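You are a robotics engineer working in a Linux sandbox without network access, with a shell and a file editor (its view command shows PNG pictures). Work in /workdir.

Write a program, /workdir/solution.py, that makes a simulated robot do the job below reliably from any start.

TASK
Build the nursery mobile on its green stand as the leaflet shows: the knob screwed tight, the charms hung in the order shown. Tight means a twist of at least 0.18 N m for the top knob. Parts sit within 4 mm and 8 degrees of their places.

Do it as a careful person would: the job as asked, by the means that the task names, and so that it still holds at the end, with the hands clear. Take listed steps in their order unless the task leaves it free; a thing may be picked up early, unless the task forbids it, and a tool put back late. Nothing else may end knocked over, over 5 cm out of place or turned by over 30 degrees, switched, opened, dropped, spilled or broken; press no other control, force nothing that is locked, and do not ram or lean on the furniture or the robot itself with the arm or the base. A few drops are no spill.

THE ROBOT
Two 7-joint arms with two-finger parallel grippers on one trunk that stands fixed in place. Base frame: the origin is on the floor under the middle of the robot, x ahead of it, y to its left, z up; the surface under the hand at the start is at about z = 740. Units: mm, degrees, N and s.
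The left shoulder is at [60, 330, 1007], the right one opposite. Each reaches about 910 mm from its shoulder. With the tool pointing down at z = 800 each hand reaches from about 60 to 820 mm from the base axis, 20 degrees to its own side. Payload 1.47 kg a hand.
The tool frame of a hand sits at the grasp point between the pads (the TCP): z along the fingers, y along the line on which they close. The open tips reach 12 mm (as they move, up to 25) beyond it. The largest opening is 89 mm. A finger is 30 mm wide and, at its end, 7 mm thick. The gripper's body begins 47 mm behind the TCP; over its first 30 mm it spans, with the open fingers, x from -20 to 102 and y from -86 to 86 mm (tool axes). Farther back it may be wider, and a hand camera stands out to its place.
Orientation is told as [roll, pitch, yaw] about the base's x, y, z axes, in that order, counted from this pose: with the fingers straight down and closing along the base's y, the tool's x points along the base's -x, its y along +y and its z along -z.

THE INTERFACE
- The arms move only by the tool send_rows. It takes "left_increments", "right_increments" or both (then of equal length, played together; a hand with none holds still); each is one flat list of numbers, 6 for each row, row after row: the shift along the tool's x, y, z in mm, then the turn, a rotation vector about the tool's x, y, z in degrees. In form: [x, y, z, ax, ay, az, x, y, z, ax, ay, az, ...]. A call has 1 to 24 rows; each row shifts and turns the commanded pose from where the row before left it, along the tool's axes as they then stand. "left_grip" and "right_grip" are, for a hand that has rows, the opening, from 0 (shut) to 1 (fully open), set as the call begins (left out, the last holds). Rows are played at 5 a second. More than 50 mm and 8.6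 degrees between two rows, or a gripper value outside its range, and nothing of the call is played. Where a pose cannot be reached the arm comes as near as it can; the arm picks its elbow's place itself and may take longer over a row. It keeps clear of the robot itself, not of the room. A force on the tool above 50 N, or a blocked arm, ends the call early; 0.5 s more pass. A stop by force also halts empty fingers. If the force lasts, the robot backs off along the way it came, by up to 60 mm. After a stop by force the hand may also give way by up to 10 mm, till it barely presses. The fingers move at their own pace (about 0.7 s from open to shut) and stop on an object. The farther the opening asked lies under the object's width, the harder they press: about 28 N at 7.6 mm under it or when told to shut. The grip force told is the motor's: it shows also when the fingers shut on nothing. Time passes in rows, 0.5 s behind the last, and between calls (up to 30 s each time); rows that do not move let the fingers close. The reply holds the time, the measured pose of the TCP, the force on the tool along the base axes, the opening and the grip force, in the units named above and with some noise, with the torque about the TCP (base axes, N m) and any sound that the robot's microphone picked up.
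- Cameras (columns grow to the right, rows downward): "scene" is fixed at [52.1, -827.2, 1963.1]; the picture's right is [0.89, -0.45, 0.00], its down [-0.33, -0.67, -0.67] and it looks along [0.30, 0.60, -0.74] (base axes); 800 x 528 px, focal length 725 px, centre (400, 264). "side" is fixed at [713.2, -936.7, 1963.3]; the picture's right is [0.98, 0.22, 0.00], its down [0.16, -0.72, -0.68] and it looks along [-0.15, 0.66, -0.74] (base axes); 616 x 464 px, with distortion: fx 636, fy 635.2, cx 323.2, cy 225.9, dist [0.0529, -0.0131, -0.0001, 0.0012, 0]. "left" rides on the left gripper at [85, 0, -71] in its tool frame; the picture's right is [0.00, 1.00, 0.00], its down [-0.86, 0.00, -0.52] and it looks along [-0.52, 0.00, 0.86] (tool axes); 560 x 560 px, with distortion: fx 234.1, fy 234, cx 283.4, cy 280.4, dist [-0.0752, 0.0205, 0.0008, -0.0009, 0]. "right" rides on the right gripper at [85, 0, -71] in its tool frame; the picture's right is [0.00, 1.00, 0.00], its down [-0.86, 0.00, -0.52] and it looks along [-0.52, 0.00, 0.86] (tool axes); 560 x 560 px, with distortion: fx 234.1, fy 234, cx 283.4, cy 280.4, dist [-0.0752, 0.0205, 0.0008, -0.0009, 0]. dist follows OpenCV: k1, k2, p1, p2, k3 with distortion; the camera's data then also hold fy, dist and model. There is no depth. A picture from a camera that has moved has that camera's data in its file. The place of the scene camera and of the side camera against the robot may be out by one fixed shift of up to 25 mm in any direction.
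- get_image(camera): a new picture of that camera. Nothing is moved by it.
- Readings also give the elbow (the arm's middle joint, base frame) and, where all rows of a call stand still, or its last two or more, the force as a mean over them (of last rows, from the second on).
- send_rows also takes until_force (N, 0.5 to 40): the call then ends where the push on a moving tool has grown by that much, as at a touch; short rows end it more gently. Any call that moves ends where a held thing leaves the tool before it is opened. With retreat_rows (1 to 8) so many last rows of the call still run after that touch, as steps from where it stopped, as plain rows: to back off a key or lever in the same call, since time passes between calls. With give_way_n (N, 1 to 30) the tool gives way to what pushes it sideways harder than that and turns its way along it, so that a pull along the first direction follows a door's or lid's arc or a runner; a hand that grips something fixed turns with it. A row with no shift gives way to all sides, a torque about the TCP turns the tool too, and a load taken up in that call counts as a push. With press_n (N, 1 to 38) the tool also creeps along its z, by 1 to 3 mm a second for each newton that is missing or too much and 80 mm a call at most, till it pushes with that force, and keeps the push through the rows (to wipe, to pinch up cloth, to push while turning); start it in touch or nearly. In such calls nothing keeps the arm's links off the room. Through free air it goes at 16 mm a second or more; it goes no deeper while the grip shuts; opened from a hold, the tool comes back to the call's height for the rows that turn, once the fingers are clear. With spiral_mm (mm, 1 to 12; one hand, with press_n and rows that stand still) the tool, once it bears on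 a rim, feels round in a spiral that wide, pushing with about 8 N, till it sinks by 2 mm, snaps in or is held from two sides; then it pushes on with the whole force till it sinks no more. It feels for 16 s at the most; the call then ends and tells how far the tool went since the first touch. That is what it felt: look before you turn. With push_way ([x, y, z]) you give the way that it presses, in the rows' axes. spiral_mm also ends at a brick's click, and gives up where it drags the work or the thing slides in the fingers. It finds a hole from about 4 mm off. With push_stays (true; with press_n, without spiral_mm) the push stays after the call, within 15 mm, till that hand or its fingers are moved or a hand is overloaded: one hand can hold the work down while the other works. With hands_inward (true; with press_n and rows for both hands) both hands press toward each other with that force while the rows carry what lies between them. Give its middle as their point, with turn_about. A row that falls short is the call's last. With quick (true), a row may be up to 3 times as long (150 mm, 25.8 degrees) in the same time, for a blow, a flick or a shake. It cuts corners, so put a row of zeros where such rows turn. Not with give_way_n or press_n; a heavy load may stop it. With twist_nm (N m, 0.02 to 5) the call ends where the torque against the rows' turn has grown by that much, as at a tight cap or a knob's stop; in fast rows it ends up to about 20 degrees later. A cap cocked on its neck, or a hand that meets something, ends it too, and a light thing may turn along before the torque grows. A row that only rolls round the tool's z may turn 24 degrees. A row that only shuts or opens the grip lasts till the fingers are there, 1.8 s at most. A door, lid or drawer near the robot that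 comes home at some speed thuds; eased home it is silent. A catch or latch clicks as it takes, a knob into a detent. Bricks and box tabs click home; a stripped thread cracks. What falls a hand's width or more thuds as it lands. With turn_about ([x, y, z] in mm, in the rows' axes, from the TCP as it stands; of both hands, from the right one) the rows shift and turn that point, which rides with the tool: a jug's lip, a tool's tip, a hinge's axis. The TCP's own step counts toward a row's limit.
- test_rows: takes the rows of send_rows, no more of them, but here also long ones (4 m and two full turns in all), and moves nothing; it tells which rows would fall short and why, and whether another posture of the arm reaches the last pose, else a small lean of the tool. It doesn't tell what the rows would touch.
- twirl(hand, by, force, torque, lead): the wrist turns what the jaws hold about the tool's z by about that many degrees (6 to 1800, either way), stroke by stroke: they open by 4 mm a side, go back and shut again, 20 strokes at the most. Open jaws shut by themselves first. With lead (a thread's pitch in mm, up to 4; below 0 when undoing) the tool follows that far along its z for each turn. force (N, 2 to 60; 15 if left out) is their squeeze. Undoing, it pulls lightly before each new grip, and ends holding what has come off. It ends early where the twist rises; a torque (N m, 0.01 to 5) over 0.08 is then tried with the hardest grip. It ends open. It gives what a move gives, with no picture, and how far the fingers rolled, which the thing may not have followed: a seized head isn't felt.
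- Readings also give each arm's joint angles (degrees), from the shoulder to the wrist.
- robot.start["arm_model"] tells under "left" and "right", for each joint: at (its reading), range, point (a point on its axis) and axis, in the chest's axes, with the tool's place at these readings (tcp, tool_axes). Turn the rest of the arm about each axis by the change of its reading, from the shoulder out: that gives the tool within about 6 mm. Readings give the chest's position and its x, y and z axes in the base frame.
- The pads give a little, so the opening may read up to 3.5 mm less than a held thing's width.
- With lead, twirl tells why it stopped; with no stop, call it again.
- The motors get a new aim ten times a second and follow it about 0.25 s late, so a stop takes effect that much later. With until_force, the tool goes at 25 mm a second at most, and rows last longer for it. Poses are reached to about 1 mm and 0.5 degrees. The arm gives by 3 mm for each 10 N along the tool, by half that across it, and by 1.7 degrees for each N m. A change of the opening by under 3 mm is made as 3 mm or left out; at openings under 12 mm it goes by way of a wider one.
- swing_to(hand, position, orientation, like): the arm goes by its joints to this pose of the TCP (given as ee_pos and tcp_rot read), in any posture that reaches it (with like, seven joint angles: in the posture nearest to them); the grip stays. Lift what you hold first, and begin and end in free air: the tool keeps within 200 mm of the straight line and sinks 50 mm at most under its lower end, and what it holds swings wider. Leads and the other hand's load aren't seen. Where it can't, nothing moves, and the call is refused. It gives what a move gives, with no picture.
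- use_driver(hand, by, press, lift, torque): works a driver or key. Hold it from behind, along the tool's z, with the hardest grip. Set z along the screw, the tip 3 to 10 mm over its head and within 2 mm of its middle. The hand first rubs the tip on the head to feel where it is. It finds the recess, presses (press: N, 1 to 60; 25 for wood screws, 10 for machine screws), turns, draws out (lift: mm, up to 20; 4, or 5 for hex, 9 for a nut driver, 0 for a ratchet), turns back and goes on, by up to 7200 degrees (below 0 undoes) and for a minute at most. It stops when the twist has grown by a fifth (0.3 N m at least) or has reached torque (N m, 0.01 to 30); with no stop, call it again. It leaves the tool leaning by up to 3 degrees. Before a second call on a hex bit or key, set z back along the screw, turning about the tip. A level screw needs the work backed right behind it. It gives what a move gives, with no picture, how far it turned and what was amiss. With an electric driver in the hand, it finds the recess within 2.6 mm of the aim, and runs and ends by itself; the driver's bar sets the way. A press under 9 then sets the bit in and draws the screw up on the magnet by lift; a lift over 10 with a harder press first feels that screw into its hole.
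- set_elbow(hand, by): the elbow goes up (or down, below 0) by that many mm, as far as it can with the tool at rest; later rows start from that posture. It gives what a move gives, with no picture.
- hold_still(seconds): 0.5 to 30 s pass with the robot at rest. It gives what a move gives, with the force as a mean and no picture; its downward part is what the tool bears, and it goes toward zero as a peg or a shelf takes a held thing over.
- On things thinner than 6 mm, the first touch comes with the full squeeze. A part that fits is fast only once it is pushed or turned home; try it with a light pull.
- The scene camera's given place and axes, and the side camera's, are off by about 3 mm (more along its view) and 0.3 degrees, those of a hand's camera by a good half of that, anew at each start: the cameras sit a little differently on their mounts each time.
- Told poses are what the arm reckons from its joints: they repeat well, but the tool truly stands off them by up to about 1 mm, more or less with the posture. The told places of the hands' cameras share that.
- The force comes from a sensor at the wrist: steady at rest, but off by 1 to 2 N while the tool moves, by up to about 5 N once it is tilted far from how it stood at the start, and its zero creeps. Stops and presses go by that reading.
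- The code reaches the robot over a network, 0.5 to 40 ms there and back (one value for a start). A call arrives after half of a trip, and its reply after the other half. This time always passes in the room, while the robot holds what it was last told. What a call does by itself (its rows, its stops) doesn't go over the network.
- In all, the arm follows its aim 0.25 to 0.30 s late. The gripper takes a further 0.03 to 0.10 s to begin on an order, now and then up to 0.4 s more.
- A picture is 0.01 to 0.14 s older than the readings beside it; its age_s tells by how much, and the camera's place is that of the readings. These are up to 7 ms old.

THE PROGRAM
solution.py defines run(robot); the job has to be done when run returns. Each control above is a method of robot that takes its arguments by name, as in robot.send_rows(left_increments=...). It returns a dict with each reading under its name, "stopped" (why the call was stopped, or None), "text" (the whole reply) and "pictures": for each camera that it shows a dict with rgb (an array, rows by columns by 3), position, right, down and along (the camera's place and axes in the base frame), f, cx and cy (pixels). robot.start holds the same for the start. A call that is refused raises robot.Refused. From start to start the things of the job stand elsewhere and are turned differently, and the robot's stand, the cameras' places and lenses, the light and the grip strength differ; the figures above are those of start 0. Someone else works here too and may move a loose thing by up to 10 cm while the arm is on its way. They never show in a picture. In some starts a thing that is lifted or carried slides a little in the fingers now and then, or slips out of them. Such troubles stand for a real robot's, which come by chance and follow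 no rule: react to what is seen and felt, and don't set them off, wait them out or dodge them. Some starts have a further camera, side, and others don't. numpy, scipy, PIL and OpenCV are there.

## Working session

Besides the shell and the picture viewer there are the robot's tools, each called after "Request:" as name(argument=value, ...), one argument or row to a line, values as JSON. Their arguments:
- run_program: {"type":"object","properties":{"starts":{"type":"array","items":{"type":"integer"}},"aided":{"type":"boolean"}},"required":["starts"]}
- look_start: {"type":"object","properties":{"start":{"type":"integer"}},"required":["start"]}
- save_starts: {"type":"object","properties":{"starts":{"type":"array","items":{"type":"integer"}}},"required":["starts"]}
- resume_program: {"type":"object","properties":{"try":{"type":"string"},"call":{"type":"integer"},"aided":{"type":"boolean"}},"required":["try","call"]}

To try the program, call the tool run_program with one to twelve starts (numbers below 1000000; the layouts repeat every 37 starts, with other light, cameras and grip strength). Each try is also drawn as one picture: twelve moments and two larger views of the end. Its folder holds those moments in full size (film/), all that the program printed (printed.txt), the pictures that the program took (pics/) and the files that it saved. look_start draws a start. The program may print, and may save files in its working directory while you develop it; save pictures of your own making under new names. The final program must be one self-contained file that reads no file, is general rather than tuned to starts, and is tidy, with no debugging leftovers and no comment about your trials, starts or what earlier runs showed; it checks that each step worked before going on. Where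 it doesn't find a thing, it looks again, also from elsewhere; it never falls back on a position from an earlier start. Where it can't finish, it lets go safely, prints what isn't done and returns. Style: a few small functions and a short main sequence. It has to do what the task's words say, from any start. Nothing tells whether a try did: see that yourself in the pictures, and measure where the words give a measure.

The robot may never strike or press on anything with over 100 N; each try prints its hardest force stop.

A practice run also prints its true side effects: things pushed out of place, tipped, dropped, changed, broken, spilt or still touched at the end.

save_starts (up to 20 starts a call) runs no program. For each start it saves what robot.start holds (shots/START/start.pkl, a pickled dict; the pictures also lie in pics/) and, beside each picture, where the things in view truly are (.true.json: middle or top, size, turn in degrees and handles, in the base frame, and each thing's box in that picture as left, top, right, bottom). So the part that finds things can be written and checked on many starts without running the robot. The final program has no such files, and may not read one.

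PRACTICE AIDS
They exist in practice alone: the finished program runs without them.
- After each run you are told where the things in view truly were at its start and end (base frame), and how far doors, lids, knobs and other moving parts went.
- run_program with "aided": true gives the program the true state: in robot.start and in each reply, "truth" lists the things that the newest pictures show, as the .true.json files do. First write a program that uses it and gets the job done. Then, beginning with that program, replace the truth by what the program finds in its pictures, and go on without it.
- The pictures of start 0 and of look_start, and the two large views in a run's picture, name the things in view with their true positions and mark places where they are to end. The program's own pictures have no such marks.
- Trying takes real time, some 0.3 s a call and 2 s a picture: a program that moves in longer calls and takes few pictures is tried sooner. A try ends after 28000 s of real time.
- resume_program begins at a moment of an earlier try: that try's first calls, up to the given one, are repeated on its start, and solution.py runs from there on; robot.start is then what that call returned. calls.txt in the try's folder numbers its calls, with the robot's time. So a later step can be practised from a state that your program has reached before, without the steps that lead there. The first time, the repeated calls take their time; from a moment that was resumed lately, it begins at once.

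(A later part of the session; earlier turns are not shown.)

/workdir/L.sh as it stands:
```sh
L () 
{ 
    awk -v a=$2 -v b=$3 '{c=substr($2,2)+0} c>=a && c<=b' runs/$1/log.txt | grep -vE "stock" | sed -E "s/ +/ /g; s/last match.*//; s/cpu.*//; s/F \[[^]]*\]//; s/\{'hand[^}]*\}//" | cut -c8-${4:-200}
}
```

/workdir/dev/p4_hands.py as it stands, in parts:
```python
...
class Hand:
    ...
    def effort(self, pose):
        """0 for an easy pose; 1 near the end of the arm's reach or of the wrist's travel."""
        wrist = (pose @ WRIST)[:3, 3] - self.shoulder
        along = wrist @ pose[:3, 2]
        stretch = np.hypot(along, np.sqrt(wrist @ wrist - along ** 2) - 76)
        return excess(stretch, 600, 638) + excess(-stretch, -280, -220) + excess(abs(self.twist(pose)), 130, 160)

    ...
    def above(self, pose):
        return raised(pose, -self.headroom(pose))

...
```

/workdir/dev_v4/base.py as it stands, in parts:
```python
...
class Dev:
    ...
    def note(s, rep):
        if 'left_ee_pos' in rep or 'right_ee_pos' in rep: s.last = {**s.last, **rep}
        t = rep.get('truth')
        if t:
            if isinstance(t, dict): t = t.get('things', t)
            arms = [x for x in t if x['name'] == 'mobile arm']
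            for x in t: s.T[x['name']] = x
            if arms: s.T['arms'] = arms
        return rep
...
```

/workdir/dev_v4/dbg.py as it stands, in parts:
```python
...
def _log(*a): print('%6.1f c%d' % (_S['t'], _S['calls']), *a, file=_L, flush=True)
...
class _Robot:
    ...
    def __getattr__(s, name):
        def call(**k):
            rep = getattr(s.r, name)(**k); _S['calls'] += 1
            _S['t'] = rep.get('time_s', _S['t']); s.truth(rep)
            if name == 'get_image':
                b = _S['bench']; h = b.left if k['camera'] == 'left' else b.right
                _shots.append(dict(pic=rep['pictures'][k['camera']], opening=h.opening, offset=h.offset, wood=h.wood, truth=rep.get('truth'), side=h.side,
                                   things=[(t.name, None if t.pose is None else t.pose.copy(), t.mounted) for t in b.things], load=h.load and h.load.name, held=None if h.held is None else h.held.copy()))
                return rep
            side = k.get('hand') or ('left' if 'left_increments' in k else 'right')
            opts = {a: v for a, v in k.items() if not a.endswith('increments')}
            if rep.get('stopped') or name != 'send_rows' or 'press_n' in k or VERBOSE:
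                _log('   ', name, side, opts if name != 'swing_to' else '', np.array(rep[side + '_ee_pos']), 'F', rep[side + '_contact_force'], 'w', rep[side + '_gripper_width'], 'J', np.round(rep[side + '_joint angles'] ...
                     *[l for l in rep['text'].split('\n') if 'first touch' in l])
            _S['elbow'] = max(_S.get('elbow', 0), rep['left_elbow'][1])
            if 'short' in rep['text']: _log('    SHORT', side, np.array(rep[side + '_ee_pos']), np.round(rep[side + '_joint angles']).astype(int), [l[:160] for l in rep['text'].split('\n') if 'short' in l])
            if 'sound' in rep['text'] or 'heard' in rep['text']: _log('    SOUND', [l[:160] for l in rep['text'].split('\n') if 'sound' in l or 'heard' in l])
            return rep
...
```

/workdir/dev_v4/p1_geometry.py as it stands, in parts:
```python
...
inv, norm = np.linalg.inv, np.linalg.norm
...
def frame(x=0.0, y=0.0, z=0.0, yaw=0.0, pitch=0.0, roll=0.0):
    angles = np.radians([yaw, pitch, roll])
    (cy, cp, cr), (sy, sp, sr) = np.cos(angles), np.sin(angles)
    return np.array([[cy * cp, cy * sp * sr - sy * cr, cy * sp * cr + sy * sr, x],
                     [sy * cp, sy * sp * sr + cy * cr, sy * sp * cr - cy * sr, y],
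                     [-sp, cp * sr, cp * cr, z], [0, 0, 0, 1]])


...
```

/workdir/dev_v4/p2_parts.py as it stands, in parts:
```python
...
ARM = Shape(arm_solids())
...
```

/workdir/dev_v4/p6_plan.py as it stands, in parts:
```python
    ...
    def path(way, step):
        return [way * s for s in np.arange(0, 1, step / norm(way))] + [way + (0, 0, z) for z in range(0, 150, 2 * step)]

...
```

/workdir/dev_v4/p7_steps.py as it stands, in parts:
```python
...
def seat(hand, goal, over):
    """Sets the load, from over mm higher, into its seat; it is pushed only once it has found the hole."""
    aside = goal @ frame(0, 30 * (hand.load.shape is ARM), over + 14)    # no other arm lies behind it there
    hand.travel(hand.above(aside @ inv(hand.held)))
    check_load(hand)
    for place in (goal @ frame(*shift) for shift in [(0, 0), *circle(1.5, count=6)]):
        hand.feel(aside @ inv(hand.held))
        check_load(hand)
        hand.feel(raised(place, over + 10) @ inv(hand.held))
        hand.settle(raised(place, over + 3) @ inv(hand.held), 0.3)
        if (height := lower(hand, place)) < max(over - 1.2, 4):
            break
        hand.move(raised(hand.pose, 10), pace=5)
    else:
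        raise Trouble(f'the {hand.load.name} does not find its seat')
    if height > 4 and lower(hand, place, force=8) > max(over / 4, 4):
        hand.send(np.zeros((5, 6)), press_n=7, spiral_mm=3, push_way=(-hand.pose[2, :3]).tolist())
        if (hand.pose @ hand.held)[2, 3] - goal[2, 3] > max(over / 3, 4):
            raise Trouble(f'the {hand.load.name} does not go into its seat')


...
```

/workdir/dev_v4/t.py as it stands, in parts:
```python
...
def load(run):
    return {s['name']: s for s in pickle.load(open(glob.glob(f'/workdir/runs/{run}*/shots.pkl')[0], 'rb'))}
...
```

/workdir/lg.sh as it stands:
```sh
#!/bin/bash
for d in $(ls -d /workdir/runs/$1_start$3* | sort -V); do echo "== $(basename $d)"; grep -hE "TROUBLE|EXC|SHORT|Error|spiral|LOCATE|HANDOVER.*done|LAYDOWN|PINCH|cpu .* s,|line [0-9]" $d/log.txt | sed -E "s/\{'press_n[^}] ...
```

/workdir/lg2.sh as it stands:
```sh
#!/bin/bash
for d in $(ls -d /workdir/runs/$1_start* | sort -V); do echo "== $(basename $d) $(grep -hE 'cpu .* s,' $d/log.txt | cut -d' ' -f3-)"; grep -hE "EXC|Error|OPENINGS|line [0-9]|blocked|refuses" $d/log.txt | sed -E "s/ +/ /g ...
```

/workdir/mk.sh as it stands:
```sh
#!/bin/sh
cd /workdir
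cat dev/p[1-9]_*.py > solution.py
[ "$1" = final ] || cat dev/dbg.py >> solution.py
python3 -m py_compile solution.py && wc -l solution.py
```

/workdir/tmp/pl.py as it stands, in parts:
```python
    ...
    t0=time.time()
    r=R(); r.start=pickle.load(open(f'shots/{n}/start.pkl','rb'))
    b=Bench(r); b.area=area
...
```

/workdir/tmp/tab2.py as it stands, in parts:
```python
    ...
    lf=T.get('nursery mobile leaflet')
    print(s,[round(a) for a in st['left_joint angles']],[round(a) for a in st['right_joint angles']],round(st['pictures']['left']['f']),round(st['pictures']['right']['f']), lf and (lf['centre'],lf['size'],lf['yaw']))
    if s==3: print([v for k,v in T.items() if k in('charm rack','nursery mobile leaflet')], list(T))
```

```bash
cd /workdir && . ./L.sh; L 035_start84 0 30 150
```

```text
 start [170.9, -35.8, -158.8, 43.7, 168.0, -95.4, -174.3]
c1 send_rows right {} [ 542.5 -332.7 1109.7]  w 15.7 J [ 170 -35 -158 45 168 -95 -174] 
c1 SHORT right [ 542.5 -332.7 1109.7] [ 170 -35 -158 45 168 -95 -174] ['right hand out of reach, approached as far as the arm can: row 1 (row 1
c1 TROUBLE #-1 ('the right arm refuses: it found no way there; nothing moved',) ['travel', 'unwind', 'swing', 'call'] 
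c2 swing_to right [ 605.8 -429.4 1146.3]  w 15.7 J [ 147 -29 -128 59 140 -73 -149] 
c3 swing_to right [ 655.8 -465.5 1240.9]  w 15.7 J [ 135 -16 -124 72 129 -46 -132] 
c4 swing_to right [ 689.7 -391.5 1326.2]  w 15.7 J [ 110 -11 -94 87 100 -26 -105] 
c4 TROUBLE #-1 ('the right arm refuses: it found no way there; nothing moved',) ['travel', 'untangle', 'swing', 'call'] 
c4 TROUBLE #-1 ('the right arm refuses: it found no way there; nothing moved',) ['travel', 'untangle', 'swing', 'call'] 
c4 TROUBLE #-1 ('the right arm refuses: it found no way there; nothing moved',) ['travel', 'untangle', 'swing', 'call'] 
c4 TROUBLE #-1 ('the right arm refuses: it found no way there; nothing moved',) ['travel', 'untangle', 'swing', 'call'] 
c5 send_rows right {} [ 692. -258.2 1260.7]  w 15.7 J [ 140 -21 -101 84 96 -44 -110] 
c6 send_rows right {} [ 692.1 -257.6 1261.2]  w 15.7 J [ 140 -21 -101 84 96 -44 -110] 
c6 TROUBLE #-1 ('the right arm refuses: it found no way there; nothing moved',) ['travel', 'unwind', 'swing', 'call'] 
c7 swing_to right [ 689.6 -279.8 1351.8]  w 15.7 J [122 -15 -89 88 84 -32 -96] 
c8 swing_to right [ 681. -265.9 1401.8]  w 15.7 J [104 -11 -76 92 73 -22 -84] 
c9 swing_to right [ 686.6 -234.5 1394. ]  w 15.7 J [ 85 -6 -64 97 56 -12 -66] 
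c10 swing_to right [ 689.5 -174.6 1280.3]  w 15.7 J [ 57 -3 -42 102 36 15 -42] 
c11 swing_to right [ 654.4 -154.5 1230.8]  w 15.7 J [ 39 -5 -24 104 24 30 -28] 
c12 swing_to right [ 608.2 -162.1 1178.2]  w 15.7 J [ 28 -8 -13 106 12 45 -14] 
c13 swing_to right [ 555.7 -197.2 1133. ]  w 15.7 J [ 15 -10 0 108 0 60 0] 
c14 send_rows right {} [ 614.3 -74.3 1114.1]  w 15.7 J [ 19 3 7 101 -9 46 16] 
c15 send_rows right {} [ 685.9 79.3 1085.9]  w 15.7 J [ 32 28 6 78 -29 37 39] 
c16 send_rows right {} [ 700.9 109. 1083.3]  w 15.7 J [ 35 34 4 69 -31 39 42] 
c17 send_rows right {} [ 572.6 -128.8 1080.4]  w 15.7 J [ 15 -11 6 128 0 24 1] 
c18 send_rows right {} [ 539.9 -190.7 1081.6]  w 15.7 J [ 18 -23 -2 141 9 17 -12] 
```

```bash
cd /workdir && python3 - <<'E'
import sys; sys.path.insert(0,'dev'); from ed import sub
sub('p7','''    aside = goal @ frame(0, 30 * (hand.load.shape is ARM), over + 14)    # no other arm lies behind it there
''','''    sides = (30, -30) if hand.load.shape is ARM else [0]    # where no other arm is seen behind an arm
    aside = min((goal @ frame(0, y, over + 14) for y in sides), key=lambda p: hand.effort(hand.above(p @ inv(hand.held))))
''')
s=open('dev/dbg.py').read()
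s=s.replace("""            _S['elbow'] = max(""","""            if rep['left_elbow'][1] > 480 and side == 'left': _log('    ELBOW', name, rep['left_elbow'], np.round(rep['left_joint angles']).astype(int), rep['left_ee_pos'], [f.name for f in _tb.extract_stack()[:-2] if f.name[0] != '_' and f.name not in ('g', 'run', '<module>')][-6:])
            _S['elbow'] = max(""")
open('dev/dbg.py','w').write(s)
import pickle
for n in (7,1):
    s=pickle.load(open(f'shots/{n}/start.pkl','rb')); print(n,s['left_elbow'],s['left_joint angles'],s['left_ee_pos'])
print(sorted(round(pickle.load(open(f'shots/{n}/start.pkl','rb'))['left_elbow'][1]) for n in range(37)))
E
./mk.sh; head -3 runs/032_start81/log.txt | cut -c1-200; grep set_elbow runs/032_start81/log.txt | cut -c1-200
```

```text
7 [87.9, 472.0, 1267.0] [85.6, -35.1, -47.6, 114.9, -25.2, 90.4, -136.3] [413.9, 208.2, 1093.1]
1 [21.0, 379.0, 1297.9] [37.9, -21.6, -15.8, 124.1, -5.9, 76.8, -155.6] [412.8, 209.0, 1047.9]
[203, 203, 235, 238, 245, 246, 248, 304, 311, 337, 338, 339, 346, 356, 357, 358, 368, 370, 373, 379, 384, 388, 391, 395, 399, 415, 422, 429, 439, 439, 468, 472, 472, 476, 504, 506, 524]
1764 solution.py
   4.3 c2     swing_to right  [ 510.2 -330.  1090.1] F [-0.4, 0.3, 0.0] w 88.9 J [  3 -18  -2 119  -1  63   1] 
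   8.5 c4     swing_to left  [ 510.3  330.6 1089.8] F [0.0, 0.1, 0.0] w 88.9 J [  0 -17   0 119   0  64   0] 
  10.8 c7   calibrate left [ 1.9  0.8 -4.1] 0.85
 750.4 c429     set_elbow right {'hand': 'right', 'by': 200} [ 337.8 -415.4 1093.6] F [-0.9, 0.4, 0.2] w 34.3 J [ -7 -37  -7 129  -4  88 -14] 
 757.5 c434     set_elbow left {'hand': 'left', 'by': 200} [ 421.2   83.1 1026.7] F [-0.6, 1.3, 0.5] w 37.4 J [ 11 -20  27 129  -7  56  46] 
```

Request:
run_program(
  starts=[88,89,90,91,92,93,94,95,96,97],
)

```text
start 88: the program ran to its end; ended at 1093 s after 643 calls; force stops 0; side effects: none; picture: runs/036_start88/film.png
truly, at the start (base frame, mm): mobile stand middle [718.0, 36.0, 835.0], turned 158.0 degrees; mobile hub middle [569.0, 103.0, 751.0], turned 169.0 degrees; mobile arm middle [697.0, 482.0, 766.0], turned -3.0 degrees; mobile arm middle [695.0, 432.0, 766.0], turned -3.0 degrees; mobile arm middle [692.0, 382.0, 766.0], turned -3.0 degrees; mobile arm middle [689.0, 332.0, 766.0], turned -3.0 degrees; star charm middle [726.0, -305.0, 828.0], turned -72.0 degrees; cloud charm middle [686.0, -180.0, 832.0], turned -72.0 degrees; moon charm middle [746.0, -368.0, 827.0], turned -72.0 degrees; heart charm middle [706.0, -243.0, 827.0], turned -72.0 degrees; top knob middle [596.0, 182.0, 756.0], turned 87.0 degrees; end knob middle [560.0, -676.0, 761.0], turned 28.0 degrees; knob rest middle [560.0, -710.0, 747.0], turned -90.0 degrees; ribbon rod middle [675.0, -710.0, 766.0], turned 90.0 degrees; rod rest middle [710.0, -710.0, 750.0], turned -90.0 degrees; ribbon rod middle [745.0, -710.0, 766.0], turned 90.0 degrees
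truly, at the end (base frame, mm): mobile stand middle [534.0, -21.0, 835.0], turned 155.0 degrees; mobile hub middle [534.0, -21.0, 901.0], turned 6.0 degrees; mobile arm middle [527.0, 53.0, 908.0], turned 96.0 degrees; mobile arm middle [609.0, -13.0, 908.0], turned 7.0 degrees; mobile arm middle [460.0, -29.0, 908.0], turned -173.0 degrees; mobile arm middle [542.0, -96.0, 908.0], turned -84.0 degrees; star charm middle [547.0, -141.0, 883.0], turned -82.0 degrees; cloud charm middle [655.0, -8.0, 887.0], turned -83.0 degrees; moon charm middle [521.0, 100.0, 882.0], turned -84.0 degrees; heart charm middle [415.0, -34.0, 882.0], turned -86.0 degrees; top knob middle [534.0, -21.0, 935.0], turned 87.0 degrees
the moon has slipped out of the fingers
the moon is not where it should be

start 89: the program ran to its end; ended at 799 s after 487 calls; force stops 0; side effects: none; picture: runs/036_start89/film.png
truly, at the start (base frame, mm): mobile stand middle [699.0, 125.0, 835.0], turned -108.0 degrees; mobile hub middle [591.0, 295.0, 751.0], turned -155.0 degrees; mobile arm middle [740.0, 548.0, 766.0], turned -20.0 degrees; mobile arm middle [723.0, 501.0, 766.0], turned -20.0 degrees; mobile arm middle [706.0, 453.0, 766.0], turned -20.0 degrees; mobile arm middle [689.0, 406.0, 766.0], turned -20.0 degrees; star charm middle [527.0, -166.0, 828.0], turned -72.0 degrees; cloud charm middle [486.0, -40.0, 832.0], turned -72.0 degrees; moon charm middle [547.0, -228.0, 827.0], turned -72.0 degrees; heart charm middle [507.0, -103.0, 827.0], turned -72.0 degrees; top knob middle [523.0, 68.0, 756.0], turned 40.0 degrees; charm stand middle [507.0, -137.0, 804.0], turned -162.0 degrees
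truly, at the end (base frame, mm): mobile stand middle [670.0, 200.0, 835.0], turned -109.0 degrees; mobile hub middle [670.0, 200.0, 901.0], turned 36.0 degrees; mobile arm middle [626.0, 260.0, 908.0], turned 127.0 degrees; mobile arm middle [730.0, 245.0, 908.0], turned 37.0 degrees; mobile arm middle [610.0, 155.0, 908.0], turned -143.0 degrees; mobile arm middle [715.0, 141.0, 908.0], turned -52.0 degrees; star charm middle [743.0, 106.0, 883.0], turned -54.0 degrees; cloud charm middle [768.0, 274.0, 887.0], turned -53.0 degrees; moon charm middle [599.0, 297.0, 882.0], turned -53.0 degrees; heart charm middle [574.0, 128.0, 882.0], turned -53.0 degrees; top knob middle [670.0, 200.0, 935.0], turned 131.0 degrees; end knob middle [510.0, -626.0, 761.0], turned 28.0 degrees; knob rest middle [510.0, -660.0, 747.0], turned -90.0 degrees

start 90: the program ran to its end; ended at 824 s after 480 calls; force stops 0; side effects: none; picture: runs/036_start90/film.png
truly, at the start (base frame, mm): mobile stand middle [687.0, -30.0, 835.0], turned 70.0 degrees; mobile hub middle [513.0, -99.0, 751.0], turned 91.0 degrees; mobile arm middle [699.0, 401.0, 766.0], turned 5.0 degrees; mobile arm middle [703.0, 351.0, 766.0], turned 5.0 degrees; mobile arm middle [708.0, 301.0, 766.0], turned 5.0 degrees; mobile arm middle [713.0, 252.0, 766.0], turned 5.0 degrees; star charm middle [564.0, -373.0, 828.0], turned -88.0 degrees; cloud charm middle [558.0, -241.0, 832.0], turned -88.0 degrees; moon charm middle [567.0, -438.0, 827.0], turned -88.0 degrees; heart charm middle [561.0, -307.0, 827.0], turned -88.0 degrees; top knob middle [567.0, 277.0, 756.0], turned 20.0 degrees; charm stand middle [553.0, -340.0, 804.0], turned -178.0 degrees
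truly, at the end (base frame, mm): mobile stand middle [560.0, 21.0, 835.0], turned 71.0 degrees; mobile hub middle [560.0, 20.0, 901.0], turned 105.0 degrees; mobile arm middle [541.0, 92.0, 908.0], turned 106.0 degrees; mobile arm middle [632.0, 40.0, 908.0], turned 16.0 degrees; mobile arm middle [488.0, 0.0, 908.0], turned -164.0 degrees; mobile arm middle [580.0, -52.0, 908.0], turned -74.0 degrees; star charm middle [591.0, -96.0, 883.0], turned -75.0 degrees; cloud charm middle [678.0, 52.0, 887.0], turned -76.0 degrees; moon charm middle [528.0, 137.0, 882.0], turned -74.0 degrees; heart charm middle [444.0, -12.0, 882.0], turned -75.0 degrees; top knob middle [560.0, 21.0, 935.0], turned 50.0 degrees; charm stand middle [553.0, -340.0, 804.0], turned -178.0 degrees

start 91: the program ran to its end; ended at 1820 s after 1197 calls; force stops 0; side effects: mobile star on the floor; picture: runs/036_start91/film.png
truly, at the start (base frame, mm): mobile stand middle [615.0, 27.0, 835.0], turned -107.0 degrees; mobile hub middle [540.0, 385.0, 751.0], turned -147.0 degrees; mobile arm middle [693.0, 508.0, 766.0], turned -1.0 degrees; mobile arm middle [692.0, 458.0, 766.0], turned -1.0 degrees; mobile arm middle [692.0, 408.0, 766.0], turned -1.0 degrees; mobile arm middle [691.0, 358.0, 766.0], turned -1.0 degrees; star charm middle [587.0, -269.0, 828.0], turned -107.0 degrees; cloud charm middle [626.0, -143.0, 832.0], turned -107.0 degrees; moon charm middle [567.0, -332.0, 827.0], turned -107.0 degrees; heart charm middle [606.0, -206.0, 827.0], turned -107.0 degrees; top knob middle [795.0, 144.0, 756.0], turned 89.0 degrees; charm stand middle [587.0, -235.0, 804.0], turned 163.0 degrees
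truly, at the end (base frame, mm): mobile stand middle [541.0, 148.0, 835.0], turned -109.0 degrees; mobile hub middle [541.0, 148.0, 901.0], turned 118.0 degrees; mobile arm middle [607.0, 183.0, 908.0], turned 28.0 degrees; mobile arm middle [506.0, 214.0, 908.0], turned 119.0 degrees; mobile arm middle [577.0, 82.0, 908.0], turned -61.0 degrees; mobile arm middle [475.0, 113.0, 908.0], turned -152.0 degrees; star charm middle [841.0, -385.0, 7.0], turned -80.0 degrees; cloud charm middle [647.0, 205.0, 887.0], turned -62.0 degrees; moon charm middle [483.0, 254.0, 882.0], turned -65.0 degrees; heart charm middle [435.0, 92.0, 882.0], turned -62.0 degrees; top knob middle [541.0, 148.0, 935.0], turned -150.0 degrees
the stand has not stayed in its place
the arm has not stayed in its place
the knob has slipped out of the fingers
the knob has slipped out of the fingers
the knob has slipped out of the fingers
the moon has slipped out of the fingers
the star has slipped out of the fingers
the star is not to be seen
the star is not to be seen
the star is not to be seen
the star is not to be seen
the star is not to be seen
the star is not to be seen
the star is not to be seen
the star is not to be seen
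the star is not to be seen
not done: the star is not in its place

start 92: the program ran to its end; ended at 906 s after 514 calls; force stops 0; side effects: none; picture: runs/036_start92/film.png
truly, at the start (base frame, mm): mobile stand middle [745.0, 198.0, 835.0], turned 162.0 degrees; mobile hub middle [757.0, 635.0, 751.0], turned -17.0 degrees; mobile arm middle [729.0, 509.0, 766.0], turned -2.0 degrees; mobile arm middle [727.0, 459.0, 766.0], turned -2.0 degrees; mobile arm middle [725.0, 409.0, 766.0], turned -2.0 degrees; mobile arm middle [723.0, 359.0, 766.0], turned -2.0 degrees; star charm middle [607.0, -241.0, 828.0], turned -69.0 degrees; cloud charm middle [560.0, -118.0, 832.0], turned -69.0 degrees; moon charm middle [631.0, -302.0, 827.0], turned -69.0 degrees; heart charm middle [584.0, -179.0, 827.0], turned -69.0 degrees; top knob middle [543.0, 147.0, 756.0], turned -114.0 degrees; end knob middle [560.0, -626.0, 761.0], turned 28.0 degrees; knob rest middle [560.0, -660.0, 747.0], turned -90.0 degrees; ribbon rod middle [675.0, -659.0, 766.0], turned 90.0 degrees
truly, at the end (base frame, mm): mobile stand middle [687.0, 163.0, 835.0], turned 161.0 degrees; mobile hub middle [687.0, 162.0, 901.0], turned -145.0 degrees; mobile arm middle [644.0, 224.0, 909.0], turned 125.0 degrees; mobile arm middle [748.0, 206.0, 908.0], turned 36.0 degrees; mobile arm middle [626.0, 119.0, 908.0], turned -144.0 degrees; mobile arm middle [730.0, 101.0, 908.0], turned -55.0 degrees; star charm middle [756.0, 64.0, 883.0], turned -55.0 degrees; cloud charm middle [785.0, 233.0, 887.0], turned -55.0 degrees; moon charm middle [617.0, 261.0, 882.0], turned -56.0 degrees; heart charm middle [589.0, 92.0, 882.0], turned -54.0 degrees; top knob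 middle [687.0, 163.0, 935.0], turned -70.0 degrees; end knob middle [560.0, -626.0, 761.0], turned 28.0 degrees
the stand is not where it should be

start 93: the program ran to its end; ended at 730 s after 426 calls; force stops 0; side effects: none; picture: runs/036_start93/film.png
truly, at the start (base frame, mm): mobile stand middle [548.0, -71.0, 835.0], turned -54.0 degrees; mobile hub middle [433.0, 364.0, 751.0], turned 87.0 degrees; mobile arm middle [581.0, 392.0, 766.0], turned 1.0 degrees; mobile arm middle [582.0, 342.0, 766.0], turned 1.0 degrees; mobile arm middle [582.0, 292.0, 766.0], turned 1.0 degrees; mobile arm middle [583.0, 242.0, 766.0], turned 1.0 degrees; star charm middle [695.0, -398.0, 828.0], turned -72.0 degrees; cloud charm middle [653.0, -273.0, 832.0], turned -72.0 degrees; moon charm middle [716.0, -461.0, 827.0], turned -72.0 degrees; heart charm middle [674.0, -336.0, 827.0], turned -72.0 degrees; top knob middle [613.0, 130.0, 756.0], turned -20.0 degrees; parts board middle [584.0, 317.0, 755.0], turned -89.0 degrees; charm stand middle [675.0, -370.0, 804.0], turned -162.0 degrees
truly, at the end (base frame, mm): mobile stand middle [548.0, -72.0, 835.0], turned -55.0 degrees; mobile hub middle [548.0, -72.0, 901.0], turned 9.0 degrees; mobile arm middle [537.0, 2.0, 909.0], turned 99.0 degrees; mobile arm middle [622.0, -59.0, 908.0], turned 10.0 degrees; mobile arm middle [475.0, -84.0, 908.0], turned -170.0 degrees; mobile arm middle [560.0, -146.0, 908.0], turned -81.0 degrees; star charm middle [568.0, -191.0, 883.0], turned -81.0 degrees; cloud charm middle [667.0, -51.0, 887.0], turned -80.0 degrees; moon charm middle [530.0, 47.0, 882.0], turned -80.0 degrees; heart charm middle [430.0, -92.0, 882.0], turned -79.0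 degrees; top knob middle [548.0, -72.0, 935.0], turned 27.0 degrees

start 94: the program ran to its end; ended at 1097 s after 649 calls; force stops 0; side effects: none; picture: runs/036_start94/film.png
truly, at the start (base frame, mm): mobile stand middle [653.0, 65.0, 835.0], turned 55.0 degrees; mobile hub middle [466.0, -113.0, 751.0], turned -87.0 degrees; mobile arm middle [705.0, 425.0, 766.0], turned -5.0 degrees; mobile arm middle [701.0, 375.0, 766.0], turned -5.0 degrees; mobile arm middle [696.0, 325.0, 766.0], turned -5.0 degrees; mobile arm middle [692.0, 275.0, 766.0], turned -5.0 degrees; star charm middle [532.0, -347.0, 828.0], turned -88.0 degrees; cloud charm middle [526.0, -215.0, 832.0], turned -88.0 degrees; moon charm middle [534.0, -413.0, 827.0], turned -88.0 degrees; heart charm middle [529.0, -281.0, 827.0], turned -88.0 degrees; top knob middle [486.0, 283.0, 756.0], turned -91.0 degrees; parts board middle [700.0, 350.0, 755.0], turned -95.0 degrees; charm stand middle [520.0, -315.0, 804.0], turned -178.0 degrees; nursery mobile leaflet middle [923.0, 377.0, 873.0], turned -94.0 degrees
truly, at the end (base frame, mm): mobile stand middle [651.0, 60.0, 835.0], turned 50.0 degrees; mobile hub middle [652.0, 60.0, 901.0], turned -70.0 degrees; mobile arm middle [627.0, 130.0, 908.0], turned 110.0 degrees; mobile arm middle [722.0, 85.0, 908.0], turned 20.0 degrees; mobile arm middle [581.0, 35.0, 908.0], turned -160.0 degrees; mobile arm middle [677.0, -11.0, 908.0], turned -70.0 degrees; star charm middle [692.0, -52.0, 883.0], turned -69.0 degrees; cloud charm middle [765.0, 100.0, 887.0], turned 109.0 degrees; moon charm middle [611.0, 174.0, 882.0], turned -69.0 degrees; heart charm middle [538.0, 20.0, 882.0], turned -71.0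 degrees; top knob middle [652.0, 60.0, 935.0], turned -69.0 degrees; charm stand middle [520.0, -315.0, 804.0], turned -178.0 degrees
the cloud has slipped out of the fingers
the fingers did not close on the cloud

start 95: the program ran to its end; ended at 1061 s after 649 calls; force stops 0; side effects: none; picture: runs/036_start95/film.png
truly, at the start (base frame, mm): mobile stand middle [580.0, 30.0, 835.0], turned -131.0 degrees; mobile hub middle [639.0, 223.0, 751.0], turned 63.0 degrees; mobile arm middle [627.0, 455.0, 766.0], turned 3.0 degrees; mobile arm middle [630.0, 405.0, 766.0], turned 3.0 degrees; mobile arm middle [632.0, 355.0, 766.0], turned 3.0 degrees; mobile arm middle [635.0, 305.0, 766.0], turned 3.0 degrees; star charm middle [670.0, -268.0, 828.0], turned -78.0 degrees; cloud charm middle [643.0, -139.0, 832.0], turned -78.0 degrees; moon charm middle [683.0, -332.0, 827.0], turned -78.0 degrees; heart charm middle [656.0, -203.0, 827.0], turned -78.0 degrees; top knob middle [485.0, 377.0, 756.0], turned 83.0 degrees; end knob middle [510.0, -676.0, 761.0], turned 28.0 degrees; knob rest middle [510.0, -710.0, 747.0], turned -90.0 degrees; ribbon rod middle [625.0, -710.0, 766.0], turned 90.0 degrees
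truly, at the end (base frame, mm): mobile stand middle [530.0, 59.0, 835.0], turned -130.0 degrees; mobile hub middle [530.0, 60.0, 901.0], turned 14.0 degrees; mobile arm middle [512.0, 132.0, 908.0], turned 105.0 degrees; mobile arm middle [603.0, 79.0, 908.0], turned 15.0 degrees; mobile arm middle [458.0, 40.0, 908.0], turned -165.0 degrees; mobile arm middle [549.0, -13.0, 908.0], turned -75.0 degrees; star charm middle [561.0, -56.0, 883.0], turned -76.0 degrees; cloud charm middle [644.0, 90.0, 887.0], turned -76.0 degrees; moon charm middle [501.0, 178.0, 882.0], turned -76.0 degrees; heart charm middle [414.0, 29.0, 882.0], turned -74.0 degrees; top knob middle [530.0, 59.0, 935.0], turned 113.0 degrees; end knob middle [510.0, -676.0, 761.0], turned 28.0 degrees
the hub has slipped out of the fingers
the arm has slipped out of the fingers

start 96: the program ran to its end; ended at 1044 s after 621 calls; force stops 0; side effects: none; picture: runs/036_start96/film.png
truly, at the start (base frame, mm): mobile stand middle [612.0, -20.0, 835.0], turned -106.0 degrees; mobile hub middle [613.0, 174.0, 751.0], turned 15.0 degrees; mobile arm middle [640.0, 407.0, 766.0], turned 2.0 degrees; mobile arm middle [642.0, 357.0, 766.0], turned 2.0 degrees; mobile arm middle [643.0, 307.0, 766.0], turned 2.0 degrees; mobile arm middle [645.0, 257.0, 766.0], turned 2.0 degrees; star charm middle [691.0, -337.0, 828.0], turned -115.0 degrees; cloud charm middle [746.0, -217.0, 832.0], turned -115.0 degrees; moon charm middle [663.0, -396.0, 827.0], turned -115.0 degrees; heart charm middle [718.0, -277.0, 827.0], turned -115.0 degrees; top knob middle [516.0, 160.0, 756.0], turned -124.0 degrees; charm stand middle [695.0, -303.0, 804.0], turned 155.0 degrees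; parts board middle [644.0, 332.0, 755.0], turned -88.0 degrees
truly, at the end (base frame, mm): mobile stand middle [611.0, -18.0, 835.0], turned -106.0 degrees; mobile hub middle [612.0, -18.0, 901.0], turned 13.0 degrees; mobile arm middle [595.0, 55.0, 908.0], turned 103.0 degrees; mobile arm middle [684.0, 0.0, 908.0], turned 14.0 degrees; mobile arm middle [539.0, -35.0, 908.0], turned -166.0 degrees; mobile arm middle [630.0, -90.0, 908.0], turned -76.0 degrees; star charm middle [641.0, -135.0, 883.0], turned -77.0 degrees; cloud charm middle [729.0, 10.0, 887.0], turned -75.0 degrees; moon charm middle [585.0, 100.0, 882.0], turned -81.0 degrees; heart charm middle [494.0, -46.0, 882.0], turned -79.0 degrees; top knob middle [611.0, -18.0, 935.0], turned 116.0 degrees
the arm has slipped out of the fingers

start 97: the program ran to its end; ended at 809 s after 476 calls; force stops 0; side effects: none; picture: runs/036_start97/film.png
truly, at the start (base frame, mm): mobile stand middle [541.0, -54.0, 835.0], turned -140.0 degrees; mobile hub middle [584.0, 125.0, 751.0], turned -110.0 degrees; mobile arm middle [584.0, 395.0, 766.0], turned -12.0 degrees; mobile arm middle [574.0, 346.0, 766.0], turned -12.0 degrees; mobile arm middle [563.0, 297.0, 766.0], turned -12.0 degrees; mobile arm middle [553.0, 248.0, 766.0], turned -12.0 degrees; star charm middle [622.0, -392.0, 828.0], turned -89.0 degrees; cloud charm middle [620.0, -260.0, 832.0], turned -89.0 degrees; moon charm middle [623.0, -457.0, 827.0], turned -89.0 degrees; heart charm middle [621.0, -326.0, 827.0], turned -89.0 degrees; top knob middle [703.0, -35.0, 756.0], turned -135.0 degrees; parts board middle [570.0, 321.0, 755.0], turned -102.0 degrees; end knob middle [510.0,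 -776.0, 761.0], turned 28.0 degrees; knob rest middle [510.0, -810.0, 747.0], turned -90.0 degrees; ribbon rod middle [625.0, -809.0, 766.0], turned 90.0 degrees
truly, at the end (base frame, mm): mobile stand middle [541.0, -53.0, 835.0], turned -142.0 degrees; mobile hub middle [541.0, -53.0, 901.0], turned -170.0 degrees; mobile arm middle [528.0, 21.0, 908.0], turned 100.0 degrees; mobile arm middle [615.0, -40.0, 908.0], turned 11.0 degrees; mobile arm middle [467.0, -66.0, 908.0], turned -170.0 degrees; mobile arm middle [554.0, -127.0, 908.0], turned -80.0 degrees; star charm middle [562.0, -171.0, 883.0], turned -80.0 degrees; cloud charm middle [660.0, -31.0, 887.0], turned -80.0 degrees; moon charm middle [520.0, 67.0, 882.0], turned -79.0 degrees; heart charm middle [423.0, -74.0, 882.0], turned -80.0 degrees; top knob middle [541.0, -53.0, 935.0], turned -131.0 degrees; parts board middle [570.0, 321.0, 755.0], turned -102.0 degrees; charm stand middle [611.0, -359.0, 804.0], turned -179.0 degrees
```

```bash
cd /workdir && ./lg2.sh 036; grep -h ELBOW runs/036_*/log.txt | cut -c1-220 | head
```

```text
== 036_start88 cpu 76 s, 103 pictures, elbow y 412
== 036_start89 c487 cpu 41 s, 74 pictures, elbow y 435
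== 036_start90 c480 cpu 44 s, 76 pictures, elbow y 375
== 036_start91 cpu 191 s, 230 pictures, elbow y 435
== 036_start92 c514 cpu 78 s, 87 pictures, elbow y 398
== 036_start93 c426 cpu 37 s, 70 pictures, elbow y 355
== 036_start94 cpu 85 s, 100 pictures, elbow y 510
 746.7 c429 OPENINGS 0.0 33.6
== 036_start95 cpu 107 s, 100 pictures, elbow y 387
== 036_start96 cpu 89 s, 96 pictures, elbow y 382
== 036_start97 c476 cpu 51 s, 75 pictures, elbow y 396
   5.0 c3     ELBOW send_rows [159.9, 510.1, 1222.1] [ 105  -44  -82  103  -44   87 -150] [553.3, 349.7, 1010.4] ['wake', 'grip', 'send']
```

```bash
cd /workdir && . ./L.sh; grep -nE "TROUBLE|SOUND" runs/036_start91/log.txt | sed -E 's/ +/ /g' | cut -c1-190 | head -20; echo; tail -22 runs/036_start96/log.txt | sed -E 's/ +/ /g' | cut -c1-150
```

```text
15: 93.5 c67 TROUBLE #15 ('the stand has not stayed in its place',) ['build', 'set_stand', 'confirm'] last match 0.07
57: 340.6 c241 SOUND ['heard: thud']
60: 361.9 c261 TROUBLE #49 ('the arm has not stayed in its place',) ['build', 'fit_arm', 'confirm'] last match 0.02
94: 605.0 c430 SOUND ['heard: thud']
95: 605.0 c430 TROUBLE #74 ('the knob has slipped out of the fingers',) ['look_at', 'travel', 'move', 'send'] last match 0.87
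105: 687.6 c478 TROUBLE #83 ('the knob has slipped out of the fingers',) ['pick', 'feel', 'move', 'send'] last match 0.88
114: 784.6 c533 SOUND ['heard: thud']
115: 784.6 c533 TROUBLE #92 ('the knob has slipped out of the fingers',) ['look_at', 'travel', 'move', 'send'] last match 0.89
153:1154.2 c686 SOUND ['heard: thud, thud']
154:1154.2 c686 TROUBLE #116 ('the moon has slipped out of the fingers',) ['look_at', 'travel', 'move', 'send'] last match 0.91
189:1383.6 c853 SOUND ['heard: thud']
190:1383.6 c853 TROUBLE #139 ('the star has slipped out of the fingers',) ['look_at', 'travel', 'move', 'send'] last match 1.00
191:1385.3 c854 SOUND ['heard: thud, thud']
194:1430.4 c893 TROUBLE #149 ('the star is not to be seen',) ['take_stock', 'locate'] last match 0.35
198:1479.9 c931 TROUBLE #159 ('the star is not to be seen',) ['take_stock', 'locate'] last match 0.27
201:1525.7 c967 TROUBLE #169 ('the star is not to be seen',) ['take_stock', 'locate'] last match 0.35
204:1574.0 c1004 TROUBLE #179 ('the star is not to be seen',) ['take_stock', 'locate'] last match 0.30
208:1621.3 c1042 TROUBLE #189 ('the star is not to be seen',) ['take_stock', 'locate'] last match 0.36
211:1670.6 c1082 TROUBLE #199 ('the star is not to be seen',) ['take_stock', 'locate'] last match 0.31
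215:1720.2 c1122 TROUBLE #209 ('the star is not to be seen',) ['take_stock', 'locate'] last match 0.26

 990.6 c591 refit #89 arm score 0.72 [629.4 -14. 912. 14. -0. 0. ] d [ 0.2 -0.1 0. 0.8 -0. 0. ]
 990.6 c591 refit #89 arm score 0.83 [615.7 -35.9 912. -76.4 -0. 0. ] d [ 0.3 -0.2 0. 0.4 -0. 0. ]
 990.6 c591 refit #89 heart score 0.87 [493.9 -45.3 920.3 11.4 -0.3 0.1] d [-0.3 2.1 0.3 -1.8 0.1 0.1]
 990.6 c591 refit #89 moon score 0.64 [585.5 100.5 920.2 9.3 0.5 1.1] d [ 1.6 1.5 0.2 -3.3 0.4 0.1]
 990.6 c591 refit #89 cloud score 0.80 [729.1 10.2 920. 13.7 0.5 -0.5] d [ 0.1 -0.6 0. 0.3 0.1 -1. ]
 990.6 c591 refit #89 star score 0.80 [ 639.7 -134.6 919.8 24.1 0.2 0.3] d [-1.1 0. -0.3 14. -0.7 -0.4]
 990.6 c591 plan star [ 639.7 -134.6 919.8 24.1 0.2 0.3] right proper lean 15 twist 7 cpu 0.1
1005.7 c595 refit #90 star score 0.83 [ 640.3 -133.6 919.8 26. 0.2 0.3] d [ 1. 0.7 0. 1.9 0. -0. ]
1011.1 c599 grip right w 15.6 of 16 at [ 636.4 -135.5 952.8 26. -14.7 -179.8] exact
1014.5 c602 lower -1.5
1018.6 c607 refit #91 star score 0.93 [ 640.6 -135.1 919.9 14.7 -0.6 -0.4] d [ 0.9 -0.3 -0.1 1.1 -0.6 -0.4]
1028.3 c618 refit #95 hub score 0.83 [611.6 -18.1 890. 13.2 -0. 0. ] d [-0.1 -0.1 0. 0. -0. 0. ]
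1028.3 c618 refit #95 arm score 0.85 [ 593.9 -22.2 912. -166.5 -0. -0. ] d [ 0.2 -0.1 0. 0.3 -0. -0. ]
1028.3 c618 refit #95 arm score 0.72 [607.5 -0.2 912. 102.7 -0. -0. ] d [ 0.4 -0.1 0. -0.5 -0. -0. ]
1028.3 c618 refit #95 arm score 0.72 [629.3 -14.1 912. 14.2 -0. 0. ] d [ 0.1 -0.1 0. 1. -0. 0. ]
1028.3 c618 refit #95 arm score 0.76 [615.6 -35.9 912. -76.1 -0. 0. ] d [ 0.2 -0.2 0. 0.7 -0. 0. ]
1028.3 c618 refit #95 heart score 0.83 [493.7 -45.2 920.3 11.4 -0.3 -0. ] d [-0. 0.2 0.3 -0. 0. -0.1]
1028.3 c618 refit #95 moon score 0.66 [585.4 100.6 920.2 9. 0.4 1. ] d [ 0.1 0.2 0.2 -0.4 -0.1 -0.1]
1028.3 c618 refit #95 cloud score 0.80 [728.8 10.4 920.1 12.8 0.4 -0.3] d [-0.1 0.3 0.1 -0.9 -0.1 0.2]
1028.3 c618 refit #95 star score 0.84 [ 639.9 -135.4 919.8 12.6 0.2 0.3] d [-0.7 -0.1 -0.2 -2.1 0.8 0.6]
1044.2 c621 END
1044.2 c621 cpu 89 s, 96 pictures, elbow y 382
```

View /workdir/runs/036_start91/film.png

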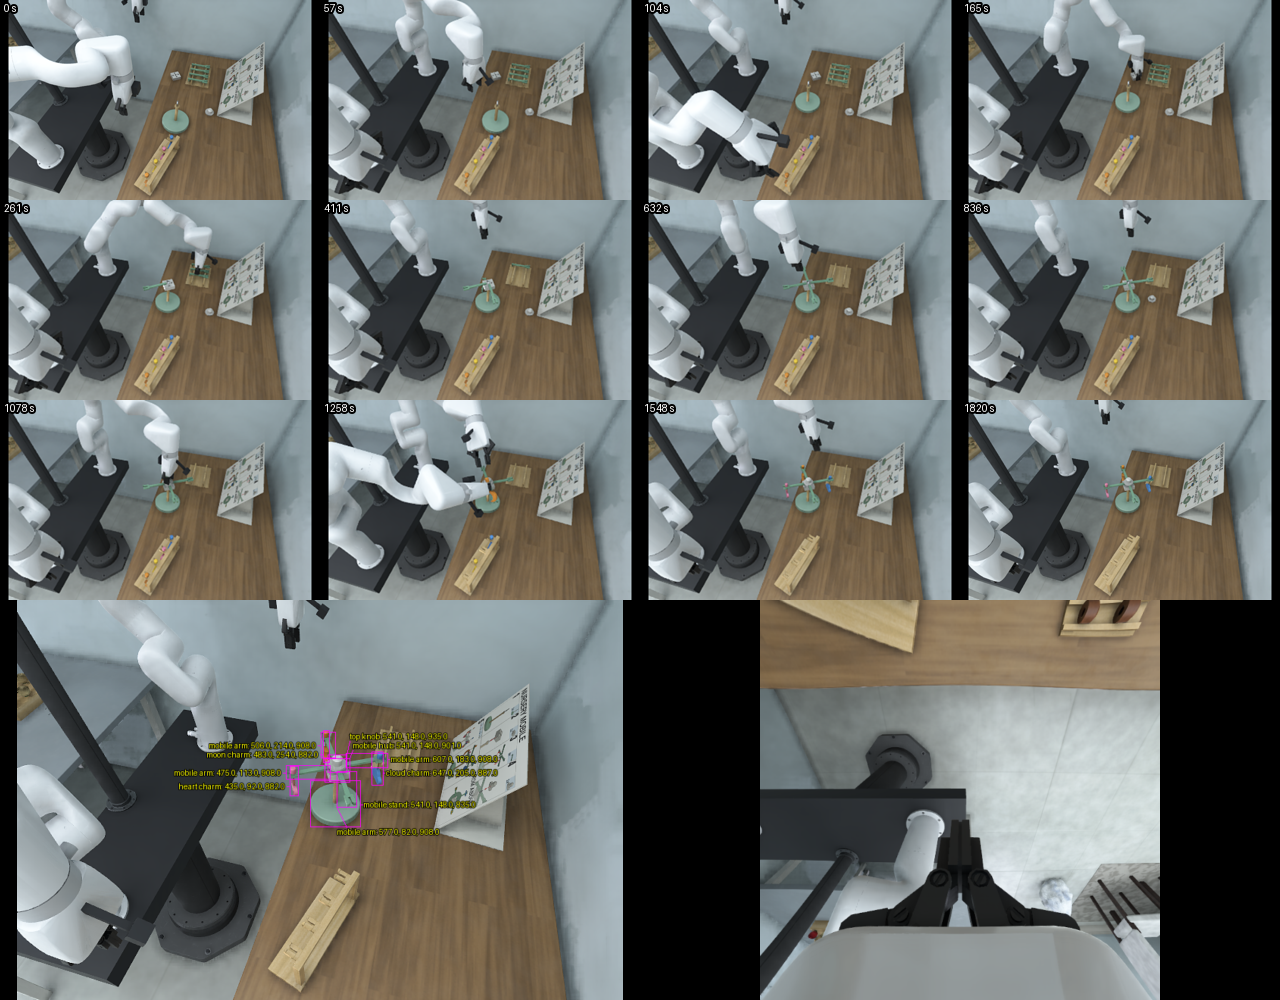

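```bash
cd /workdir && . ./L.sh; L 036_start91 830 856 170; L 036_start91 225 262 170; grep -E " site" runs/036_start91/log.txt | cut -c1-150; sed -n 848,856p runs/036_start91/calls.txt
```

```text
c833 refit #137 cloud score 0.71 [647.4 205.4 920. 29.7 0.4 -0.4] d [-0.6 0. 0. 1.4 0.4 -0.4]
c833 plan star [ 588.6 -269.3 865. -17.1 0. -0. ] right proper lean 15 twist -29 
c836 set_elbow left  [ 404. 367.7 1073.3]  w 33.6 J [ 12 -31 -13 128 -9 78 8] 
c838 set_elbow left  [ 330. 450. 1100.4]  w 33.6 J [ -1 -37 -15 126 -9 90 -13] 
c842 refit #138 star score 0.97 [ 588. -268.9 865. -17.1 -0. -0. ] d [-0.7 0.2 -0. 0. -0. -0. ]
c845 refit #139 star score 1.00 [ 587.3 -269.6 865. -17.1 0. -0. ] d [-0.5 -0.9 -0. -0. 0. 0. ]
c850 grip right w 16.1 of 16 at [ 583.5 -268.5 898. -17.2 -15.1 -179.7] exact
c853 send_rows right {} [ 550.9 -258.1 1088.7]  w 0.0 J [ -5 -8 15 110 -5 65 29] stopped in row 8 (right hand): the held thing left the tool; the commanded pose is
c853 SOUND ['heard: thud']
c853 TROUBLE #139 ('the star has slipped out of the fingers',) ['look_at', 'travel', 'move', 'send'] 
c854 SOUND ['heard: thud, thud']
c226 refit #42 hub score 0.89 [542.2 149.1 890. 29.5 -2.2 2.3] d [-0.4 0.1 -0. 0.8 0.6 2.5]
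c228 load #43 arm w 12.0 sup 0.88 d [-0.1 0. 0.1 -0.2 3.7 -0.4]
c232 load #44 arm w 12.0 sup 0.86 d [ 0. -0. -0. 0. -0. -0.1]
c239 send_rows left {'until_force': 3.5} [513.7 198.1 951.3]  w 12.0 J [ 26 4 -9 115 -2 64 137] stopped in row 4 (left hand): the force on the tool changed by as m
c239 lower 16.8
c240 lower 1.1
c241 SOUND ['heard: thud']
c245 refit #45 arm score 0.10 [534.7 165.3 912.7 118.8 3. -2.4] d [ 0.6 -1.9 -1.1 -0.8 2.6 -2.3]
c261 refit #49 arm score 0.02 [534.7 164.8 912.4 120.5 -0.3 0.4] d [ 0.1 -1.7 -1.5 0.9 -0.7 0.4]
c261 TROUBLE #49 ('the arm has not stayed in its place',) ['build', 'fit_arm', 'confirm'] 
  35.9 c31  site [560.  100.  740.   22.3] cost 1.1 front 455.0
 127.2 c94  site [542.3 152.2 740.   26.8] cost 1.4 front 455.0
848 1375.2 s send_rows
849 1377.2 s send_rows
850 1378.3 s send_rows
851 1379.2 s send_rows
852 1381.2 s send_rows
853 1383.6 s send_rows
854 1385.3 s send_rows
855 1386.5 s send_rows
856 1388.8 s send_rows
```

```bash
cd /workdir && for d in runs/02[1-3]_* runs/032_* runs/036_*; do grep -hE "slipped" $d/log.txt | sed -E "s/ +/ /g; s/has slipped out of the fingers//; s/last match.*//; s/TROUBLE//" | sed "s/^/$(basename $d) /"; done | cut -c1-140
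```

```text
021_start51  256.6 c150  #28 ('the arm ',) ['look_at', 'travel', 'move', 'send'] 
022_start58  441.2 c248  #63 ('the arm ',) ['pick', 'feel', 'move', 'send'] 
022_start58  669.6 c385  #89 ('the knob ',) ['look_at', 'travel', 'move', 'send'] 
023_start66  96.8 c50  #13 ('the hub ',) ['pick', 'feel', 'move', 'send'] 
023_start66  438.9 c254  #54 ('the knob ',) ['look_at', 'travel', 'move', 'send'] 
023_start68  144.4 c90  #19 ('the arm ',) ['look_at', 'travel', 'move', 'send'] 
023_start69  659.9 c297  #56 ('the heart ',) ['pick', 'feel', 'move', 'send'] 
032_start84  655.5 c360  #58 ('the heart ',) ['look_at', 'travel', 'move', 'send'] 
032_start84 1055.0 c717  #92 ('the cloud ',) ['travel', 'unwind', 'move', 'send'] 
036_start88  709.6 c386  #59 ('the moon ',) ['thread_in', 'feel', 'move', 'send'] 
036_start88  822.5 c458  #72 ('the moon ',) ['park', 'travel', 'move', 'send'] 
036_start91  605.0 c430  #74 ('the knob ',) ['look_at', 'travel', 'move', 'send'] 
036_start91  687.6 c478  #83 ('the knob ',) ['pick', 'feel', 'move', 'send'] 
036_start91  784.6 c533  #92 ('the knob ',) ['look_at', 'travel', 'move', 'send'] 
036_start91 1154.2 c686  #116 ('the moon ',) ['look_at', 'travel', 'move', 'send'] 
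036_start91 1383.6 c853  #139 ('the star ',) ['look_at', 'travel', 'move', 'send'] 
036_start94  654.6 c373  #58 ('the cloud ',) ['thread_in', 'travel', 'move', 'send'] 
036_start95  105.5 c76  #13 ('the hub ',) ['pick', 'feel', 'move', 'send'] 
036_start95  375.3 c248  #42 ('the arm ',) ['look_at', 'travel', 'move', 'send'] 
036_start96  186.9 c127  #21 ('the arm ',) ['look_at', 'travel', 'move', 'send'] 
```

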